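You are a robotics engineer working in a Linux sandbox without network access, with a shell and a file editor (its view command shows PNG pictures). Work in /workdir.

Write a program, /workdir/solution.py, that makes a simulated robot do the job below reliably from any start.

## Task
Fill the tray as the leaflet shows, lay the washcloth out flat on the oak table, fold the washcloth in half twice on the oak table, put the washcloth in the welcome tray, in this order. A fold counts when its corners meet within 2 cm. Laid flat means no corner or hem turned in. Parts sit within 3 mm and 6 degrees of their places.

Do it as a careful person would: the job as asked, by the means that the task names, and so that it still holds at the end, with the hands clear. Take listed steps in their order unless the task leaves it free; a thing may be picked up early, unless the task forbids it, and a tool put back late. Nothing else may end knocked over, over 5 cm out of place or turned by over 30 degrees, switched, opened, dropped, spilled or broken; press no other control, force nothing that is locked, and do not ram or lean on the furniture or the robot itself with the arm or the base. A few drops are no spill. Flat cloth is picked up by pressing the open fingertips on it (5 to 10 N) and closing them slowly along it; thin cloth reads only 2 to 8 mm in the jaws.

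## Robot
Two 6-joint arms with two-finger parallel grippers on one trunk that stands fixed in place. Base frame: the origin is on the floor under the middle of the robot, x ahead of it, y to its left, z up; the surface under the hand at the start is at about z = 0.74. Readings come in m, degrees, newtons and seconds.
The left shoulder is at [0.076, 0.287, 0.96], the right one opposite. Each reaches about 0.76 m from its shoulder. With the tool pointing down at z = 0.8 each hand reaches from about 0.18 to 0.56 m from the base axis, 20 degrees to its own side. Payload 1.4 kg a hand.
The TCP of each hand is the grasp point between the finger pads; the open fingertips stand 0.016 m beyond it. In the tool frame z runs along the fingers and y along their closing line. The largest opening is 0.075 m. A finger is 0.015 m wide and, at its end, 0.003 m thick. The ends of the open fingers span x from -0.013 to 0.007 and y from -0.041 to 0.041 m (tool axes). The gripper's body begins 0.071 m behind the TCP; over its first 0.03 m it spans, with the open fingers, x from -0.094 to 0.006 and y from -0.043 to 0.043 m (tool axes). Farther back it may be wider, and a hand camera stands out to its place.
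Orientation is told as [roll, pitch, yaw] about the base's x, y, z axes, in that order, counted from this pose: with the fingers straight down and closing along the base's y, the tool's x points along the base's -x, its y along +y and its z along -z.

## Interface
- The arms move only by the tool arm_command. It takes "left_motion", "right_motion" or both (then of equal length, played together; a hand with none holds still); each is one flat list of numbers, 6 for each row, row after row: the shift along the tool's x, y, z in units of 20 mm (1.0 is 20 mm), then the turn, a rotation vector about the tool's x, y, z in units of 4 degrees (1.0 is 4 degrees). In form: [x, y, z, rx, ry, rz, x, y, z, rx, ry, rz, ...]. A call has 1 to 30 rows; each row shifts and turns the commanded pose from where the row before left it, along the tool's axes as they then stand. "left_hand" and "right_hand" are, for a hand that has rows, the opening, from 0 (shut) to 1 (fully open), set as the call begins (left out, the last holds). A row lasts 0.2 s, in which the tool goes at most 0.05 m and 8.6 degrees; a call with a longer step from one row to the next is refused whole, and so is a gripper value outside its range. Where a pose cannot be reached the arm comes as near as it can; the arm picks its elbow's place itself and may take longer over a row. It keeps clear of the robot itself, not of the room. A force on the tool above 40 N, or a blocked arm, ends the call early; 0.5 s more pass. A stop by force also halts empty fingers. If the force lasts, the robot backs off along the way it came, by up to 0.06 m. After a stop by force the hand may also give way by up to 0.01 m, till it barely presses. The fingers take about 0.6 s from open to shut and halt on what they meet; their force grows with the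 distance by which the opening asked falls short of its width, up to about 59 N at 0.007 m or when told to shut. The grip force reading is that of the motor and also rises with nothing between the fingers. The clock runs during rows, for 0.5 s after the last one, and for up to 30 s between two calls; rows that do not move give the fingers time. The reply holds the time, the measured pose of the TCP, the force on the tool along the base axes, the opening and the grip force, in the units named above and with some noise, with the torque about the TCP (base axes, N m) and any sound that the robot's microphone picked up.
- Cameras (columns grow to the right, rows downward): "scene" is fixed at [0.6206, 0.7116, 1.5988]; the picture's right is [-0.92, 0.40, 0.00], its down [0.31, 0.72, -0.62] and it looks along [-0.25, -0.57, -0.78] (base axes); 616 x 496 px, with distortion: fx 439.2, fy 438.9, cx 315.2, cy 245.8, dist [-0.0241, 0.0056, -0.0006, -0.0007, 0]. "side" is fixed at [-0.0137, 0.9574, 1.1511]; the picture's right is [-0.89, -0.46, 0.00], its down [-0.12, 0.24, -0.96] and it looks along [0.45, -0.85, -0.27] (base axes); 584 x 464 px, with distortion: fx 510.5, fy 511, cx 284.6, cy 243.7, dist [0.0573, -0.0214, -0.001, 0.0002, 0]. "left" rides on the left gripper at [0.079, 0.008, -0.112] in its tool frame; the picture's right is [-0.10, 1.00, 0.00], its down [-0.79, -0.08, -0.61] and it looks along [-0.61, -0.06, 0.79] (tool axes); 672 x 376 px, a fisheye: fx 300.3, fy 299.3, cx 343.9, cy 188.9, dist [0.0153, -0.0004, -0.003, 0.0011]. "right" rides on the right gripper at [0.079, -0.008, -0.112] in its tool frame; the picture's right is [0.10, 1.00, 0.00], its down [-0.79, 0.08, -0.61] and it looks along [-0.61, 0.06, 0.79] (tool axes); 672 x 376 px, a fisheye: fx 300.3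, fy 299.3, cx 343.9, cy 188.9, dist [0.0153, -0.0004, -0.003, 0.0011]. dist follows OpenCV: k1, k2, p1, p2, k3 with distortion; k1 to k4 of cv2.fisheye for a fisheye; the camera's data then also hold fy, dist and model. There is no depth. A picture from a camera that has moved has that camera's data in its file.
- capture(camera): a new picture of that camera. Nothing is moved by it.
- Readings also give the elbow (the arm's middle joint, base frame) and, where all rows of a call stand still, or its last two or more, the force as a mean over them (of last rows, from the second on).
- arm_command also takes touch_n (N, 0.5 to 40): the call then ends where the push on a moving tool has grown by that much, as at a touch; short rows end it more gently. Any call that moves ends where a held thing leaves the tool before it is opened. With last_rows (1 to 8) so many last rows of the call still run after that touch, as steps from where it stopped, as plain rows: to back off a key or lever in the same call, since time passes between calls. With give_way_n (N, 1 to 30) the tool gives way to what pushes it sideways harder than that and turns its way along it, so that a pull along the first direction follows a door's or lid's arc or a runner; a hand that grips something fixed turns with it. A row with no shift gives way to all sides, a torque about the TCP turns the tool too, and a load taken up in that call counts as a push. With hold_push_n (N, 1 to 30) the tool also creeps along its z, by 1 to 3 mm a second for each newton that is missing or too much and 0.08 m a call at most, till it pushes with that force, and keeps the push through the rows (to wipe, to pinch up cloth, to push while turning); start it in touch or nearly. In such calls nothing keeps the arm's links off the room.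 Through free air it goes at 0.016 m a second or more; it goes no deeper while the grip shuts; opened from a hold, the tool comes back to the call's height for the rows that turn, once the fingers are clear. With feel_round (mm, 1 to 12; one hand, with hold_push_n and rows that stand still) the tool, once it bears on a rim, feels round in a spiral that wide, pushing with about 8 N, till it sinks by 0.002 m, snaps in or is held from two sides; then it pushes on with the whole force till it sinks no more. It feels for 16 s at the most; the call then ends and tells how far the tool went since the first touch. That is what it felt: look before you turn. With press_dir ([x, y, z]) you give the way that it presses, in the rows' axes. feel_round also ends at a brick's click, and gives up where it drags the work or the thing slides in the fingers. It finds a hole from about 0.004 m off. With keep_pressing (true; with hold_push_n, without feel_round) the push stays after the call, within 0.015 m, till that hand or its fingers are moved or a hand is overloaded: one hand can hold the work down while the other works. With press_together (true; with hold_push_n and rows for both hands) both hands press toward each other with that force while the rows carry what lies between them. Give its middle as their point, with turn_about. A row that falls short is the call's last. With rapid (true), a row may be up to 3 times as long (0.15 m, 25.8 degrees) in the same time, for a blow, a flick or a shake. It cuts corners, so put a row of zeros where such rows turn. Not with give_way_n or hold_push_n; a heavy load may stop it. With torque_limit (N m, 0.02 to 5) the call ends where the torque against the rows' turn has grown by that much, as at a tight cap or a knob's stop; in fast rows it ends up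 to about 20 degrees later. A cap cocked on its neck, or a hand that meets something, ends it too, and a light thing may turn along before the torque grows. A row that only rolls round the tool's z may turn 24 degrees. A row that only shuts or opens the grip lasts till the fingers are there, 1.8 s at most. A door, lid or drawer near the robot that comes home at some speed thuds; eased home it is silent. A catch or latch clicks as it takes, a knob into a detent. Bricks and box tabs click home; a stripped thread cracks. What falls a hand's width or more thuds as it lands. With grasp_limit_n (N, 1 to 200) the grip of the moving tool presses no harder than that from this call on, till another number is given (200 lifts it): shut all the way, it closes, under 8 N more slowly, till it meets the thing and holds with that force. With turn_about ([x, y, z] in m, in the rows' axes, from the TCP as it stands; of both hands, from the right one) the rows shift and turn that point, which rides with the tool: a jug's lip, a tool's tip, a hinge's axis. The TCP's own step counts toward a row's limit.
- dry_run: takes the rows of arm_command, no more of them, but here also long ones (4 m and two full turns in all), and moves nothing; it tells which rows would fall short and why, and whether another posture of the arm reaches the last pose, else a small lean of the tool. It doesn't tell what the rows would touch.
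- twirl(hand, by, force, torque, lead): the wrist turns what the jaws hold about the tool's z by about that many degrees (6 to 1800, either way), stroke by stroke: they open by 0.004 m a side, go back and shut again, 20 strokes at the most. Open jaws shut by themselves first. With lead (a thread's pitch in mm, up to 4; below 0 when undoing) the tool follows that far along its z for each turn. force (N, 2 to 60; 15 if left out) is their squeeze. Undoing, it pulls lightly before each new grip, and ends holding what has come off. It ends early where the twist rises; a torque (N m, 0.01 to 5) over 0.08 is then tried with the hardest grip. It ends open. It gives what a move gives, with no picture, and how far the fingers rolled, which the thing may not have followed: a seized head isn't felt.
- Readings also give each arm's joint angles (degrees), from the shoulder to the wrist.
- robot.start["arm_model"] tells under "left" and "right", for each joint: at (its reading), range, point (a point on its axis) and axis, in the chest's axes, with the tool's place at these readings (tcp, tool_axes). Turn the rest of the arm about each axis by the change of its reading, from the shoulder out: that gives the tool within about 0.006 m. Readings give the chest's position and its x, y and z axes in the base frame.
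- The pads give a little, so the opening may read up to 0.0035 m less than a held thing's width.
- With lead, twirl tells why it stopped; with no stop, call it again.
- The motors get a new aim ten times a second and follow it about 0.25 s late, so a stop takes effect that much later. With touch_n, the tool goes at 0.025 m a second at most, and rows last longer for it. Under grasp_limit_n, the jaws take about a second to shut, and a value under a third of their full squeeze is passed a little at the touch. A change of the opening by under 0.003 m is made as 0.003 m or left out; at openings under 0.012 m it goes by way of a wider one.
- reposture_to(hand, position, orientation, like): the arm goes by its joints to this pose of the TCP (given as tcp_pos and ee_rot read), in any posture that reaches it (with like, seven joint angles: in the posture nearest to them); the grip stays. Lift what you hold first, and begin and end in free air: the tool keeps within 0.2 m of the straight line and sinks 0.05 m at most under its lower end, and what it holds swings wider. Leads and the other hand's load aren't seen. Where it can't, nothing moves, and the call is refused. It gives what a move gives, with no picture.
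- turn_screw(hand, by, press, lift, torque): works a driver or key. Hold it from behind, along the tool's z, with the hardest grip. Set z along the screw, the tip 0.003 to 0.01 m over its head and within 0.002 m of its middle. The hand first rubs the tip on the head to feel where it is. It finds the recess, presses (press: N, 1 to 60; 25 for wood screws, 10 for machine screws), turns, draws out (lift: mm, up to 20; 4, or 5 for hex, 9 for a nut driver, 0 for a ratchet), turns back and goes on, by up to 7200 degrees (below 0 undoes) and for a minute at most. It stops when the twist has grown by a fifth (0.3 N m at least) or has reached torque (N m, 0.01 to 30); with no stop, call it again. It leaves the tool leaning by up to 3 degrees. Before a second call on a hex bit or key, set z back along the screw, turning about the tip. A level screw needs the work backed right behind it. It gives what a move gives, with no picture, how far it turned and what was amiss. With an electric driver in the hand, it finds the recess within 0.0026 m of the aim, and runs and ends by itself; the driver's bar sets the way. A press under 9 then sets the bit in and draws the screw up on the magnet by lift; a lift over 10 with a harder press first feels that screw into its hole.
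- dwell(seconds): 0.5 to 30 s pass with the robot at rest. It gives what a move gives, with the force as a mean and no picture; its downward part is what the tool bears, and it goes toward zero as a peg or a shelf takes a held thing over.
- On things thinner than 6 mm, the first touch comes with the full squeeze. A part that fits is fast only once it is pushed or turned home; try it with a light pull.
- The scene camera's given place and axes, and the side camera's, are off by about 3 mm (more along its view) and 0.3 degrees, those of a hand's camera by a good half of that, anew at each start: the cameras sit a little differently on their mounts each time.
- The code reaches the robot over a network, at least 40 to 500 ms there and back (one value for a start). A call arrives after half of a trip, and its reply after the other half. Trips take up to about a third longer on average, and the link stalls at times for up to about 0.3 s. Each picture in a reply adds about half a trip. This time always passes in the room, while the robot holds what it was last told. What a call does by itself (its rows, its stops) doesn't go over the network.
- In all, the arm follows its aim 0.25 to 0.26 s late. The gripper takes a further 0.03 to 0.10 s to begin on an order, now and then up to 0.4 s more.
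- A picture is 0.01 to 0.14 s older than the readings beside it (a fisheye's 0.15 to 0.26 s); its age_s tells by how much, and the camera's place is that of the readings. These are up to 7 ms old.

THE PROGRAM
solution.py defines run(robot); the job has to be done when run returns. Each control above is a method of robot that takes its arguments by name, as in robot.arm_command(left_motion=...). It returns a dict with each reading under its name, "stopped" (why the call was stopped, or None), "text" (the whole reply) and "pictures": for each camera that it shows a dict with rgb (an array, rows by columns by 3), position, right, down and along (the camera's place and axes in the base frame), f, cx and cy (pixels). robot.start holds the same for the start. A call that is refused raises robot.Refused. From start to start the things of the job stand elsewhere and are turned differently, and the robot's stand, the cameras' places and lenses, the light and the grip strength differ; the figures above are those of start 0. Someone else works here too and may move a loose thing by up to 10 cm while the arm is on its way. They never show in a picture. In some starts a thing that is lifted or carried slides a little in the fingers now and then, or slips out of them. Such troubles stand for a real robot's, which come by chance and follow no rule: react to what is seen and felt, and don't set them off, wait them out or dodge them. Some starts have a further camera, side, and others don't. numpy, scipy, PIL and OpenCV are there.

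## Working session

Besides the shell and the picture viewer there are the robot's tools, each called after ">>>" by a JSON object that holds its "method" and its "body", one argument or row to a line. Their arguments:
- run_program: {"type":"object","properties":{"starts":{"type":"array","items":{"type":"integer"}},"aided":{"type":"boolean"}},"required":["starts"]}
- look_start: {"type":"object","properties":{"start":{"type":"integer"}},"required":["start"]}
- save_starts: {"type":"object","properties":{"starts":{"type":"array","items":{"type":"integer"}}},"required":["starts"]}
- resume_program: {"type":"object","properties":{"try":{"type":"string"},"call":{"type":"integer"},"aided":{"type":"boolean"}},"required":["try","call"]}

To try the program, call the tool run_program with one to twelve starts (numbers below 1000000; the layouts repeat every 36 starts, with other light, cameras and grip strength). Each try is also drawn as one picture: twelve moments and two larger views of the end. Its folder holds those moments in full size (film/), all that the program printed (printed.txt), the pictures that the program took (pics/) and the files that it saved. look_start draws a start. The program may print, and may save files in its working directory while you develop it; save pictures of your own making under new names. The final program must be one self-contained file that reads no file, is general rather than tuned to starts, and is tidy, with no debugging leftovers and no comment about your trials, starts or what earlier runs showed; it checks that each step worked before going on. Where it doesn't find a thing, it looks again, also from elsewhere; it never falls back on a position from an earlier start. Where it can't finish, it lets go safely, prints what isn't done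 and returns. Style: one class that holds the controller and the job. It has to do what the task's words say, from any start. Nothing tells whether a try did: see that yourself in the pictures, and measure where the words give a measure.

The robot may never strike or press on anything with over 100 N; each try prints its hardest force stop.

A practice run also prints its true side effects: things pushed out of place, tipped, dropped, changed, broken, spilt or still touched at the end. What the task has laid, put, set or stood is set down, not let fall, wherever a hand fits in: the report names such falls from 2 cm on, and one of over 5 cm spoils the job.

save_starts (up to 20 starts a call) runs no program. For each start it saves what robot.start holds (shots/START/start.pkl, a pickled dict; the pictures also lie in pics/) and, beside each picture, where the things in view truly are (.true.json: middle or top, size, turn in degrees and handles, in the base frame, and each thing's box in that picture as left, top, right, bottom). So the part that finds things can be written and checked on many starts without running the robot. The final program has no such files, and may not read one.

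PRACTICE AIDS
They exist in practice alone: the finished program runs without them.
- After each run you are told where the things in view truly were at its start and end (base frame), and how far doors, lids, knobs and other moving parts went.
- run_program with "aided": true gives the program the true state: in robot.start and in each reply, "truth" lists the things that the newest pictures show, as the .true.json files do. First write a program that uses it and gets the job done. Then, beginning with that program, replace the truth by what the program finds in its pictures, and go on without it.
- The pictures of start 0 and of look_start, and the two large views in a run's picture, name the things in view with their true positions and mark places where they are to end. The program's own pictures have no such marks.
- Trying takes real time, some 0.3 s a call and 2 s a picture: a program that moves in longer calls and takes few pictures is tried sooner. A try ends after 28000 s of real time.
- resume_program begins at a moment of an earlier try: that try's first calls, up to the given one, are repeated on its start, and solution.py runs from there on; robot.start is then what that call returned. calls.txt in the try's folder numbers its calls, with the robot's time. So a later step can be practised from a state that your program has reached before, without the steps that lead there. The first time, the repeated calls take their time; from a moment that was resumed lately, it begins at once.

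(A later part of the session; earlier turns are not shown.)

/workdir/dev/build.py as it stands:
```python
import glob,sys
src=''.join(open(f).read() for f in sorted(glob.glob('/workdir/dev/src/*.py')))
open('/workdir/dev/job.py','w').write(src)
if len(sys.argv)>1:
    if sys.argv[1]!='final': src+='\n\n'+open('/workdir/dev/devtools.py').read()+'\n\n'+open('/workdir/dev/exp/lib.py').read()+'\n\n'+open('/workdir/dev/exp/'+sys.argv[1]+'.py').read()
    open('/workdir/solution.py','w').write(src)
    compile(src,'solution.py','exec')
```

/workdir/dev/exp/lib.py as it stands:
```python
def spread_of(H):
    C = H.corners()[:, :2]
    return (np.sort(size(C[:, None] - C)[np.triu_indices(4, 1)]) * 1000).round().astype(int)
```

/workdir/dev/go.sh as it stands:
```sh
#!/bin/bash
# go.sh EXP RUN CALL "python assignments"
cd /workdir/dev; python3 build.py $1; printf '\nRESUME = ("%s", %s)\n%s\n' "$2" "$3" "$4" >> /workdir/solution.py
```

```bash
cd /workdir/dev; ./go.sh v7 028_start17 107 "ORDER=[3,2,1,0]; VARIANT=(0,0.072,-0.008,0.006,[[(1,1,-0.01,0.02,0,-10),(0.4,0,0.24,0.045,-15,-40),(0.05,0,0.19,0.065,-10,-40),(0,0,0.13,0.065,0,-40)],[(0,0,0.05,0.055,0,-40),(0,0,0.01,0.035,0,-40),(0,0,-0.02,0.015,0,-40)]], 'left')"
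```

```text
(no output)
```

>>> {"method": "resume_program", "body": {
  "try": "028_start17",
  "call": 107,
  "aided": true
}}

```text
start 17: the program ran to its end; ended at 272 s after 29 calls; force stops 0; side effects: none; picture: runs/040_start17/film.png
truly, at the start (base frame, m): monoi flask middle [0.579, -0.193, 0.779], turned 50.0 degrees; lotion flask middle [0.238, -0.337, 0.779], turned 94.0 degrees; bath salts flask middle [0.526, -0.335, 0.779], turned 87.0 degrees; guest soap middle [0.435, -0.325, 0.752], turned 42.0 degrees; bud vase middle [0.576, -0.28, 0.764], turned -15.0 degrees; tiare flower middle [0.54, 0.001, 0.751], turned -44.0 degrees; washcloth middle [0.31, 0.102, 0.757], its own corners [[0.272, 0.199, 0.743], [0.342, 0.12, 0.743], [0.435, 0.008, 0.743], [0.185, 0.052, 0.743]], 39% lying open; oak table top [0.525, 0.375, 0.74], turned -90.0 degrees; welcome tray top [0.333, -0.175, 0.746], turned -90.0 degrees; flower block middle [0.575, 0.055, 0.754], turned -90.0 degrees; welcome tray middle [0.38, -0.175, 0.751], turned -90.0 degrees
truly, at the end (base frame, m): monoi flask middle [0.579, -0.193, 0.779], turned 50.0 degrees; lotion flask middle [0.238, -0.337, 0.779], turned 94.0 degrees; bath salts flask middle [0.526, -0.335, 0.779], turned 87.0 degrees; guest soap middle [0.435, -0.325, 0.752], turned 42.0 degrees; bud vase middle [0.576, -0.28, 0.764], turned -15.0 degrees; tiare flower middle [0.568, -0.009, 0.751], turned -176.0 degrees; washcloth middle [0.337, -0.172, 0.76], its own corners [[0.397, -0.098, 0.749], [0.403, -0.108, 0.769], [0.405, -0.099, 0.763], [0.403, -0.095, 0.756]], 26% lying open; oak table top [0.525, 0.375, 0.74], turned -90.0 degrees; welcome tray top [0.333, -0.175,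 0.746], turned -90.0 degrees; welcome tray middle [0.38, -0.175, 0.751], turned -90.0 degrees; flower block middle [0.575, 0.055, 0.754], turned -90.0 degrees; orange t-shirt middle [0.412, 0.599, 0.766], its own corners (two of the hem, then the upper outer ends) [[0.43, 0.591, 0.741], [0.396, 0.65, 0.741], [0.374, 0.686, 0.745], [0.479, 0.526, 0.741]], the middle of its top edge [0.412, 0.714, 0.741], 24% lying open; leaflet middle [0.758, -0.169, 0.873], turned -89.0 degrees
folded [5 7] [5 0] [ 2 -8] z [10 18 23  3] max 15 at [483 284] open 0.26 w 75 75
held [4 7] [4 0] [-2 -7] z [10 18 24  3] max 15 at [481 272] open 0.2 w 14 75
leg [ -5. -40.] [7 6] [8 3] [3 0] z [ 8 14 19  3] max 9 at [409   6] open 0.15 w 13 75
leg [ -5. -40.] [6 2] [ 7 -2] [  5 -11] z [17 24 31  9] max 13 at [397 -99] open 0.19 w 13 75
stowed [6 3] [ 8 -1] [  6 -10] z [16 23 29  9] max 13 at [402 -95] open 0.26 w 60 75
box [2 1] 3 [150 150] 0.94
cpu 2 MB 184 t 270.8 calls 136
```

```bash
cd /workdir/dev; ls; wc -l src/*; cat build.py; cat exp/cloth.py exp/parts.py
```

```text
__pycache__
build.py
calib.pkl
common.py
cv.py
cz.py
devtools.py
ed.py
exp
fs.py
fs1.py
fs2.py
go.sh
job.py
kin.py
lg.py
ov.py
rp.py
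sheet.py
src
src_ctx6
src_ctx9a
st.py
t1.py
t10.py
t11.py
t12.py
t13.py
t14.py
t15.py
t16.py
t17.py
t18.py
t19.py
t2.py
t20.py
t21.py
t22.py
t23.py
t24.py
t25.py
t26.py
t27.py
t28.py
t29.py
t3.py
t30.py
t31.py
t32.py
t33.py
t34.py
t35.py
t36.py
t4.py
t40.py
t41.py
t42.py
t43.py
t44.py
t45.py
t46.py
t47.py
t48.py
t5.py
t50.py
t51.py
t52.py
t53.py
t54.py
t55.py
t56.py
t57.py
t58.py
t59.py
t6.py
t7.py
t8.py
t9.py
trayfit.py
zoom.py
   168 src/a_head.py
   218 src/b_arm.py
   266 src/c_sight.py
   219 src/d_plan.py
    14 src/e_reach.py
   234 src/f_find.py
   555 src/g_parts.py
   557 src/h_cloth.py
  2231 total
import glob,sys
src=''.join(open(f).read() for f in sorted(glob.glob('/workdir/dev/src/*.py')))
open('/workdir/dev/job.py','w').write(src)
if len(sys.argv)>1:
    if sys.argv[1]!='final': src+='\n\n'+open('/workdir/dev/devtools.py').read()+'\n\n'+open('/workdir/dev/exp/lib.py').read()+'\n\n'+open('/workdir/dev/exp/'+sys.argv[1]+'.py').read()
    open('/workdir/solution.py','w').write(src)
    compile(src,'solution.py','exec')
def experiment(H):
    H.tag = "cal"
    H.patience = 6
    views = H.get_bearings()
    H.find_site(views)
    del views
    H.say("edge", H.edge, H.edge - H.tray[0], H.site)
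    H.fold_twice()
    print("folded", spread_of(H)[-1], "t", round(H.now["t"]), end=" ")
    H.tag = "stow"
    H.stow()
    print("stowed", spread_of(H)[-1], end=" ")
def experiment(H):
    H.tag = "cal"
    H.patience = 5
    views = H.get_bearings()
    H.tag = "survey"
    H.survey(views)
    H.say("missing", [n for n in PARTS if n not in H.things])
    order = [name for name in PARTS if "seat" in PARTS[name]]
    for k in range(len(order) - 1, 0, -1):
        H.fill(order[k], order[:k])
    for name in order:
        try:
            H.fill(name)
        except RuntimeError as e:
            H.say("GAVE UP", e)
    H.park("right")
    H.look("scene")
    print("seated", len(H.seated), *[f"{n[:4]} {H.true_offset(n).astype(int)}" for n in list(PARTS)[:6]])
```

```bash
cd /workdir/dev; cat src/h_cloth.py | head -420
```

```text
    # ------------------------------------------------------------------ seeing the cloth

    def footprint(self, views, middle, half, height=0.004):
        """The cloth's outline near a spot, counterclockwise in even steps, and where the pictures cut it off; None if it is not there."""
        grid = self.level_grid(np.subtract(middle[:2], half), np.add(middle[:2], half), TABLE + height, STEP)
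        votes, seen = np.zeros((2,) + grid.shape[:2])
        for view in views:
            pixels = self.project(view, grid)
            weight = self.clear(view, pixels) * unit(view["place"] - grid)[..., 2] ** 16
            votes += weight * self.sample(self.likeness(view, "cloth"), pixels)
            seen += weight
        mask = ndimage.gaussian_filter(votes / (seen + 1e-12), 0.6) > 0.5
        contours = cv2.findContours(np.uint8(ndimage.binary_closing(mask, iterations=2) | mask), cv2.RETR_EXTERNAL, cv2.CHAIN_APPROX_NONE)[0]
        contour = max(contours, key=cv2.contourArea, default=None)
        if contour is None or cv2.contourArea(contour) * STEP ** 2 < 0.001:
            return None, None
        j, i = contour[:, 0].T
        points = np.c_[ndimage.gaussian_filter1d(grid[i, j], 1, axis=0, mode="wrap"), ~ndimage.binary_erosion(seen > 1e-9, iterations=2)[i, j]]
        points = points if enclosed(points) > 0 else points[::-1]
        run = np.cumsum(size((points - np.roll(points, 1, 0))[:, :2]))
        points = self.resample(np.arange(0, run[-1], STEP), run, points, period=run[-1])
        return points[:, :3], points[:, 3] > 0

    def see_cloth(self, about, height=0.004):
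        """The whole outline of the cloth, from as many pictures as it takes, beginning with these points."""
        views, places = [], [self.patch(self.site + [x, y, 0], 0.17) for x, y in ((0, 0), (0, 0.22), (0, -0.25), (0.2, 0))]
        for _ in range(8):
            views.append(self.observe(HANDS, about, 0.34, 0, views, 0.2))
            views = [view for view in views if view is not None]
            outline, cut = self.footprint(views, self.site, 0.55, height)
            if outline is not None and not cut.any():
                self.cloth_views = views
                return outline
            if outline is not None:
                about = np.r_[self.patch(outline[cut][cut.sum() // 2], 0.06), outline[cut][::10]]
            elif places:
                about = places.pop(0)
        raise RuntimeError("the washcloth is not to be seen")

    @staticmethod
    def tips(outline, cut=None):
        """The corners of an outline: index, point, angle and inward heading."""
        count = round(0.022 / STEP)
        before, after = (heading((np.roll(outline, shift, 0) - outline).T) for shift in (count, -count))
        angle = (before - after) % 360
        sharpest = (angle == ndimage.minimum_filter1d(angle, count + 1, mode="wrap")) & (angle < 140)
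        if cut is not None:
            sharpest &= ~ndimage.maximum_filter1d(cut, count + 1, mode="wrap")
        return [dict(index=k, point=outline[k], angle=angle[k], inward=after[k] + angle[k] / 2) for k in np.flatnonzero(sharpest)]

    @staticmethod
    def between(outline, one, two):
        """The stretch of an outline from one corner to another."""
        return np.roll(outline, -one["index"], 0)[:(two["index"] - one["index"]) % len(outline) + 1]

    def hems(self, outline):
        """Pairs of corners, with how unlike the ends of one whole hem they look."""
        pairs = []
        for one, two in itertools.permutations(self.tips(outline), 2):
            arc = self.between(outline, one, two)
            if size(arc[-1] - arc[0]) > 0.1:
                courses = np.unwrap(heading((arc[10:] - arc[:-10]).T), period=360)
                dents = np.clip(-np.diff(courses[::8]), 0, None).sum()
                blunt = sum(max(tip["angle"] - 95, 0) / 20 + max(70 - tip["angle"], 0) / 60 for tip in (one, two))
                pairs.append((abs(len(arc) * STEP - CLOTH) / 0.04 + dents / 50 + np.ptp(courses) / 100 + blunt, one, two))
        return sorted(pairs, key=lambda pair: pair[0])

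    def square(self, outline):
        """The corners of a cloth that lies open, from the near left one on counterclockwise, and how far it is from flat."""
        tips = [tip for tip in self.tips(outline) if tip["angle"] < 115]
        if len(tips) != 4:
            return None, np.inf
        faults = [(1 - enclosed(outline) / CLOTH ** 2) * CLOTH]
        for one, two in zip(tips, tips[1:] + tips[:1]):
            arc = self.between(outline, one, two)
            faults += [CLOTH - size(arc[-1] - arc[0]), 1.3 * abs((arc - arc[0]) @ np.cross(UP, unit(arc[-1] - arc[0]))).max()]
        corners = np.array([tip["point"] - 0.002 * toward(tip["inward"]) for tip in tips])
        return np.roll(corners, -(corners[:, 0] - corners[:, 1]).argmin(), 0), max(faults)

    def tip_again(self, view, known):
        """The point at which to pinch a corner, from a closer picture; the corner may stand up from the table."""
        tips = []
        for height in (0.006, 0.022, 0.04):
            outline, cut = self.footprint([view], known["point"], 0.09, height)
            tips += [(size((tip["point"] - known["point"])[:2]) + abs(wrap(tip["inward"] - known["inward"])) / 3000 + height / 3, tip)
                     for tip in ([] if outline is None else self.tips(outline, cut))]
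        _, tip = min(tips + [(0.06, known)], key=lambda pair: pair[0])
        point = tip["point"] + 0.022 * toward(tip["inward"])
        if tip is known and self.sample(self.likeness(view, "cloth"), self.project(view, point[None]))[0] < 0.5:
            raise RuntimeError("the washcloth's corner is not where it was")
        self.say("tip again", tip is not known, (tip["point"] - known["point"]) * 1000)
        return point

    def box(self, outline):
        """Middle, forward and leftward directions and half sizes of the rectangle round an outline."""
        middle, _, angle = cv2.minAreaRect(np.float32(outline[:, :2]))
        ahead = toward(wrap(angle, 90))
        left = np.cross(UP, ahead)
        return spot(middle, TABLE), ahead, left, np.ptp(outline @ ahead) / 2, np.ptp(outline @ left) / 2

    def hem(self, view, point, out, reach=0.035):
        """How far beyond a point the cloth ends in a level direction; None if a picture does not show it."""
        offsets = np.arange(-reach, reach, 0.001)
        lines = point + offsets[:, None, None] * out + np.linspace(-0.008, 0.008, 5)[:, None] * np.cross(UP, out)
        pixels = self.project(view, lines)
        like, free = self.sample(self.likeness(view, "cloth"), pixels) > 0.5, self.clear(view, pixels)
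        ends = ndimage.binary_erosion(free, np.ones((5, 1)))[:-1] & like[:-1] & ~like[1:]
        found = [offsets[np.flatnonzero(column)[-1]] + 0.0005 for column in ends.T if column.any()]
        return np.median(found) if len(found) > 2 else None

    def corner(self, view, guess, one, two, reach=0.035):
        """Where a picture shows the corner whose hems face these two ways; None if it does not."""
        for _ in range(2):
            for out, other in ((one, two), (two, one)):
                beyond = self.hem(view, guess - 0.025 * other, out, reach)
                if beyond is None:
                    return None
                guess = guess + beyond * out
        return guess

    def find_site(self, views):
        """Choose where the cloth is to be spread: beside the tray, just inside the table's near edge."""
        grid = self.level_grid((0.13, self.tray[1] - 0.2), (self.tray[0] - 0.12, self.tray[1] + 0.45), TABLE, STEP)
        rises, seen = np.zeros((2, len(grid) - 2))
        for view in views:
            pixels = self.project(view, grid)
            free = self.clear(view, pixels)
            bright, free = self.sample(self.tints(view), pixels)[..., 2], free[2:] & free[:-2]
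            rises += (np.clip(bright[2:] - bright[:-2], -0.3, 0.3) * free).sum(1)
            seen += free.sum(1)
        self.edge = grid[(rises / (seen + 100)).argmax() + 1, 0, 0]
        self.site = np.array([max(self.edge + 0.034, 0.235) + CLOTH / 2, max(self.tray[1] + 0.29, 0.03), TABLE])

    # ------------------------------------------------------------------ handling the cloth

    def pinches(self, hand, point, across, opening, skews=(0,)):
        """Ways to pinch at a spot with the jaws closing about along a heading, the best first."""
        side, skew, pitch = (np.ravel(axis) for axis in np.meshgrid((90, -90), skews, np.arange(-45, 41, 5)))
        out = heading(point - self.arm[hand]["base"])
        yaws = out + wrap(across + side + skew - out)
        tools = facing(yaws, pitch)
        costs = self.strain(hand, spot(point, self.floor(point) + 0.004) - TIP * tools[..., 2], tools, np.full(len(yaws), opening), ())
        costs += abs(skew) / 30 + abs(pitch + 5) / 30
        return [dict(hand=hand, point=point, yaw=yaws[k], tool=tools[k], cost=costs[k]) for k in np.argsort(costs)
                if np.isfinite(costs[k]) and point[0] - abs(tools[k, 0, 1]) * opening / 2 > self.edge - 0.002]

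    def pair(self, options, opening):
        """The easiest two of these pinches, one for each hand, in which the hands keep apart; None if there are none."""
        best, bodies = {}, []
        for hand in HANDS:
            best[hand] = sorted(options[hand], key=lambda option: option["cost"])[:25]
            if not best[hand]:
                return None
            points, tools = (np.array([option[key] for option in best[hand]]) for key in ("point", "tool"))
            places = points - TIP * tools[..., 2]
            bodies.append(self.body(hand, np.stack([self.joints_for(hand, places + far * self.retreat(tools), tools) for far in (0, 0.1)], 1), opening))
        gaps = self.apart((bodies[0][0][:, None], bodies[0][1]), bodies[1]).min(-1)
        costs = np.where(gaps > 0.065, np.add.outer(*([option["cost"] for option in best[hand]] for hand in HANDS)), np.inf)
        choice = np.unravel_index(costs.argmin(), costs.shape)
        return {hand: best[hand][k] for hand, k in zip(HANDS, choice)} if np.isfinite(costs.min()) else None

    def by_tips(self, hand, point, tool, ease=True):
        """The tool pose that brings the fingertips to a point."""
        tool = self.eased(hand, point - TIP * tool[:, 2], tool) if ease else tool
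        return point - TIP * tool[:, 2], tool

    def clearance(self, poses, width):
        """Distance between the two arms at tool poses."""
        return self.apart(*(self.body(hand, self.joints_for(hand, *poses[hand]), width) for hand in HANDS))

    def abreast(self, points, tools):
        """Tool poses that bring both hands' fingertips to points, leaning apart as far as the hands need."""
        hinge = np.cross(UP, unit(points["left"] - points["right"]))
        for lean in np.radians(range(0, 60, 8)):
            poses = {hand: self.by_tips(hand, points[hand], turn(-self.arm[hand]["side"] * lean * hinge) @ tools[hand]) for hand in HANDS}
            if self.clearance(poses, 0.02) > 0.065:
                break
        return poses

    def hover(self, grips, opening):
        """Bring hands over the spots of their pinches, and look."""
        for hand in HANDS:
            if hand not in grips:
                self.park(hand)
        for aside in np.arange(0, 0.07, 0.015):
            poses = {hand: self.clear_pose(hand, grip["point"] - TIP * grip["tool"][:, 2] - [0, aside * self.arm[hand]["side"], 0],
                                           grip["tool"], self.retreat(grip["tool"])) for hand, grip in grips.items()}
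            if len(poses) < 2 or self.clearance(poses, JAW) > 0.06:
                break
        try:
            for hand, pose in poses.items():
                self.travel(hand, self.joints_for(hand, *pose), opening)
                self.busy.add(hand)
        finally:
            self.busy.clear()
        return {hand: self.look(hand) for hand in grips}

    def haul(self, paths, step=0.025, **options):
        """Straight moves with cloth in the jaws."""
        why = self.glide(paths, step, stray=0.06, **options)
        if why or min(self.width(hand) for hand in paths) < 0.001:
            raise RuntimeError(f"the washcloth is no longer held as it was: {why}")

    def press(self, grips, height, force):
        """Press the fingertips on the cloth; returns the tool poses at which they meet it."""
        poses = {hand: self.by_tips(hand, spot(grip["point"], self.floor(grip["point"]) + height), grip["tool"], False) for hand, grip in grips.items()}
        if self.glide({hand: [(place + 0.04 * self.retreat(tool), tool), (place + 0.012 * UP, tool)] for hand, (place, tool) in poses.items()},
                      0.02, stray=0.03):
            raise RuntimeError("the hands cannot get down to the washcloth")
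        rests = {hand: self.joints_for(hand, *pose) for hand, pose in poses.items()}
        self.play({hand: q + np.outer((0, 0.5, 1, 1), self.bearing(hand, q, -force * UP) - q) for hand, q in rests.items()})
        return poses

    def pinch(self, grips, height=0.002, force=8):
        """Press the open fingertips on the cloth, shut them and lift a little."""
        poses = self.press(grips, height, force)
        self.hold_still(list(grips), 2, 0.0, grasp_limit_n=200)
        self.play({hand: self.joints_for(hand, place + np.outer((0, 0.008, 0.016, 0.016), UP), np.array([tool] * 4))
                   for hand, (place, tool) in poses.items()})
        self.say("pinched", [round(self.width(hand) * 1000, 1) for hand in grips])
        if min(self.width(hand) for hand in grips) < 0.001:
            raise RuntimeError("the fingers have not caught the washcloth")

    def let_go(self, hands, opening, sweep=np.zeros(3)):
        """Open the jaws, draw them off the cloth and take the hands up."""
        self.hold_still(hands, 1, opening)
        paths = {}
        for hand in hands:
            place, tool = self.goal(hand)
            end = self.by_tips(hand, place + TIP * tool[:, 2] + sweep, tool)
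            paths[hand] = [end, self.clear_pose(hand, *end)]
        self.glide(paths, 0.015, stray=0.06)
        self.withdraw(hands)

    def abandon_cloth(self):
        """After a mishap: lower whatever part of the cloth is still held onto its site, and let go."""
        holding = [hand for hand in HANDS if 0.001 < self.width(hand) < 0.02]
        for hand in HANDS:
            if hand not in holding:
                self.hold_still([hand], 1, 0.06)
                self.withdraw([hand])
        if holding:
            points, tools = ({hand: self.goal(hand)[k] for hand in holding} for k in (0, 1))
            middle = np.mean(list(points.values()), 0)
            shift = spot(np.clip(middle - self.site, -0.08, 0.08) + self.site - middle, 0) * (middle[2] > TABLE + 0.1)
            for share in (1, 0):
                ends = {hand: spot(point + shift, self.floor(point + shift) + 0.012 + share * (point[2] - TABLE - 0.02)) for hand, point in points.items()}
                poses = self.abreast(ends, tools) if len(holding) == 2 else {hand: self.by_tips(hand, ends[hand], tools[hand]) for hand in holding}
                self.glide({hand: [pose] for hand, pose in poses.items()}, 0.02, stray=1)
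            self.let_go(holding, 0.06)

    def span(self, pose):
        """Distance between the two hands' fingertips, as they stand or as commanded."""
        left, right = (place + TIP * tool[:, 2] for place, tool in map(pose, HANDS))
        return size(left - right)

    # ------------------------------------------------------------------ laying the cloth out

    def plan_spread(self, one, two):
        """The easiest way to take a hem by its two corners and bring it square before the robot; None if there is none."""
        chord, plans = heading(two["point"] - one["point"]), []
        for hands, way in ((HANDS, -1), (HANDS[::-1], 1)):
            swing, options = wrap(90 * way - chord), {}
            if abs(swing) > 110:
                continue
            for hand, tip, diagonal in zip(hands, (one, two), (45, 135)):
                options[hand] = self.pinches(hand, tip["point"] + 0.022 * toward(tip["inward"]), tip["inward"] + 90, 0.06, range(-60, 61, 15))
                out = heading(self.site + [way * 0.13, -0.125 * self.arm[hand]["side"], 0] - self.arm[hand]["base"])
                for option in options[hand]:
                    off = option["yaw"] + swing + wrap(chord + diagonal - tip["inward"]) - out
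                    option.update(tip=tip, end=out + np.clip(off, -80, 80), cost=option["cost"] + max(abs(off) - 80, 0) / 15)
            grips = self.pair(options, 0.06)
            if grips:
                plans.append(dict(grips=grips, way=way, cost=sum(grip["cost"] for grip in grips.values()) + abs(swing) / 90 + 3 * (way > 0)))
        return min(plans, key=lambda plan: plan["cost"], default=None)

    def spread(self, grips, way, **_):
        """Lift the cloth by two corners, pull the hem between them straight, and lay the cloth out while drawing it along."""
        for hand, view in self.hover(grips, 0.06).items():
            grips[hand]["point"] = self.tip_again(view, grips[hand]["tip"])
        self.pinch(grips)
        first, line = (grips["left"]["point"] + grips["right"]["point"]) / 2, spot(grips["left"]["point"] - grips["right"]["point"], 0)

        def poses(stations):
            """Paths through stations (middle, gap, share of the turn)."""
            path = [self.abreast(
                {hand: middle - self.arm[hand]["side"] * gap / 2 * toward(90 + (1 - share) * wrap(heading(line) - 90)) for hand in HANDS},
                {hand: facing(grip["yaw"] + share * (grip["end"] - grip["yaw"]), -10) for hand, grip in grips.items()})
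                for middle, gap, share in stations]
            return {hand: [station[hand] for station in path] for hand in HANDS}

        top, gap = np.array([0.38, self.site[1], TABLE + 0.33]), min(size(line), 0.22)
        self.haul(poses([(spot(first + share * (top - first), TABLE + height), size(line) + share * (gap - size(line)), share)
                         for share, height in ((0, 0.07), (0.3, 0.16), (0.65, 0.25), (1, 0.33))]))
        while gap < 0.42 and self.span(self.goal) - self.span(self.pose) < 0.012:
            gap += 0.02
            self.haul(poses([(top, gap, 1)]), 0.01, rest=1)
        gap = self.span(self.pose) + 0.003
        self.say("taut", gap)
        run = 0.357 if way < 0 else min(0.357, self.site[0] - 0.07)
        stations = [(self.site + [way * (0.124 - share * run), 0, height], gap, 1) for share, height in (
            (1, 0.31), (0.93, 0.275), (0.735, 0.215), (0.37, 0.115), (0.09, 0.04), (0, 0.008))]
        self.haul(poses(stations[:1]), 0.02, rest=4)
        self.haul(poses(stations[1:]))
        self.let_go(HANDS, 0.06)

    def smooth(self, corners, ends):
        """Stroke two corners of the open cloth outward, so that its hems straighten; False if the hands cannot."""
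        outs = {hand: unit(corners[k] - corners.mean(0)) for hand, k in zip(HANDS, ends)}
        grips = self.pair({hand: self.pinches(hand, corners[k], 0, 0.012, range(-90, 90, 15)) for hand, k in zip(HANDS, ends)}, 0.012)
        if grips:
            for hand, grip in grips.items():
                grip["point"] = grip["point"] - 0.024 * outs[hand]
            self.hover(grips, 0.012)
            tracks = {}
            for hand, (place, tool) in self.press(grips, 0.004, 4).items():
                postures = self.joints_for(hand, place + np.outer((0.005, 0.01, 0.015, 0.02, 0.025, 0.025), outs[hand]), np.array([tool] * 6))
                tracks[hand] = np.array([self.bearing(hand, q, -4 * UP) for q in postures] + [postures[-1]])
            self.play(tracks)
            self.let_go(HANDS, 0.025)
        return bool(grips)

    def drag(self, point, across, stations, opening=0.06, height=0.004):
        """Pinch the cloth with one hand and draw it through stations; False if no hand can."""
        grips = [grip for hand in HANDS for grip in self.pinches(hand, point, across, opening, range(-75, 76, 15))[:1]]
        if grips:
            grip = min(grips, key=lambda grip: grip["cost"] + 8 * size((np.array(stations) - self.arm[grip["hand"]]["base"])[:, :2]).max())
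            hand = grip["hand"]
            self.hover({hand: grip}, opening)
            self.pinch({hand: grip}, height)
            self.haul({hand: [self.by_tips(hand, station, grip["tool"]) for station in stations]})
            self.let_go([hand], 0.06)
        return bool(grips)

    def nudge(self, outline, shift):
        """Draw the cloth along the table by its foremost part."""
        for k in np.argsort(-(outline @ unit(shift)))[:120:10]:
            point = outline[k] + 0.03 * unit(outline.mean(0) - outline[k])
            if self.drag(point, heading(shift), [spot(point + share * shift, self.floor(point + share * shift) + rise)
                                                 for share, rise in ((0, 0.03), (0.3, 0.025), (0.7, 0.02), (1, 0.012))]):
                return

    def tumble(self, outline):
        """Lift the cloth by its top layer near a corner, so that it hangs open, and lay it down again."""
        for tip in sorted(self.tips(outline), key=lambda tip: tip["angle"] + self.dice.uniform(0, 60)):
            point = tip["point"] + 0.045 * toward(tip["inward"])
            top = self.site + [0, -0.09, 0.42]
            stations = [spot(point + share * (top - point), TABLE + height) for share, height in ((0, 0.06), (0.4, 0.2), (0.8, 0.34), (1, 0.42))]
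            stations += [self.site + [0, y, height] for y, height in ((-0.02, 0.3), (0.08, 0.16), (0.16, 0.05), (0.18, 0.012))]
            self.say("tumble", point)
            if self.drag(point, tip["inward"] + 90, stations, 0.035, 0.008):
                return

    def flatten(self):
        """Lay the cloth out flat at its site; returns its corners."""
        last, before, strokes = "spread", float(self.folded), []
        for attempt in range(2 * self.patience):
            outline = self.see_cloth(self.patch(self.site, 0.17))
            (corners, fault), share = self.square(outline), enclosed(outline) / CLOTH ** 2
            self.report("seen", outline, fault)
            placed = fault < 0.04 and abs(heading(corners[3] - corners[0])) < 15 and self.near_grips(corners)
            if placed and fault < 0.012 + 0.001 * min(attempt, 8):
                return corners
            try:
                if placed and strokes:
                    self.say("smooth", self.smooth(corners, strokes.pop(0)))
                    continue
                hems = [(cost + self.dice.uniform(0, 0.15 * attempt), one, two) for cost, one, two in self.hems(outline)]
                plans = [(cost, self.plan_spread(one, two)) for cost, one, two in hems[:6]]
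                _, plan = min(((cost + 0.4 * share * plan["cost"], plan) for cost, plan in plans if plan), key=lambda pair: pair[0], default=(0, None))
                self.say("hems", " ".join(f"{c:.1f}/{p['cost'] if p else 99:.1f}" for c, p in plans))
                shift = self.site + [0.02, 0, 0] - spot((outline.min(0) + outline.max(0)) / 2, TABLE)
                stuck = last == "spread" and share < min(before + 0.05, 0.7)
                before = share
                if last != "nudge" and not stuck and size(shift) > 0.03 and hems and not plans[0][1]:
                    last = "nudge"
                    self.say("nudge", shift)
                    self.nudge(outline, shift)
                elif plan and not stuck:
                    last, strokes = "spread", [(0, 1), (3, 2)]
                    self.say("spread", plan["way"], *[np.r_[g["tip"]["point"][:2] * 1000, g["yaw"], g["end"]].round() for g in plan["grips"].values()])
                    self.spread(**plan)
                else:
                    last = "tumble"
                    self.tumble(outline)
            except RuntimeError as trouble:
                self.say(trouble)
                self.abandon_cloth()
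        raise RuntimeError("the washcloth does not lie flat")

    # ------------------------------------------------------------------ folding and stowing the cloth

    def near_grips(self, corners):
        """The pinches with which both hands take the near hem of the open cloth by its ends; None if they cannot."""
        left, options = unit(corners[0] - corners[1]), {}
        back = np.cross(UP, left)
        for hand, corner in zip(HANDS, corners):
            side = self.arm[hand]["side"]
            options[hand] = [grip for grip in self.pinches(hand, corner - 0.0105 * back + 0.018 * side * left, heading(back), 0.033, (0, -15, 15))
                             if abs(grip["yaw"] - heading(left) + 90 - 90 * side) < 20]
        return self.pair(options, 0.033)

    def fold_over(self, corners):
        """Fold the flat cloth's near hem onto its far one, with a hand at each corner.

        The top layer is laid a little to the left, since it takes the inner way round the second fold.
        """
        ahead, left = unit(corners[2:].sum(0) - corners[:2].sum(0)), unit(corners[0] - corners[1])
        near, far, out = dict(zip(HANDS, corners[:2])), dict(zip(HANDS, corners[:1:-1])), dict(zip(HANDS, (left, -left)))
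        grips = self.near_grips(corners)
        for hand, view in self.hover(grips, 0.033).items():
            found = self.corner(view, near[hand], np.cross(UP, left), out[hand], 0.02)
            if found is None:
                raise RuntimeError("the washcloth's corner is not where it was")
            grips[hand]["point"] = grips[hand]["point"] + found - near[hand]
        self.pinch(grips)
        self.folded = True
        self.report("pinched")
        starts = {hand: grip["point"] for hand, grip in grips.items()}
```

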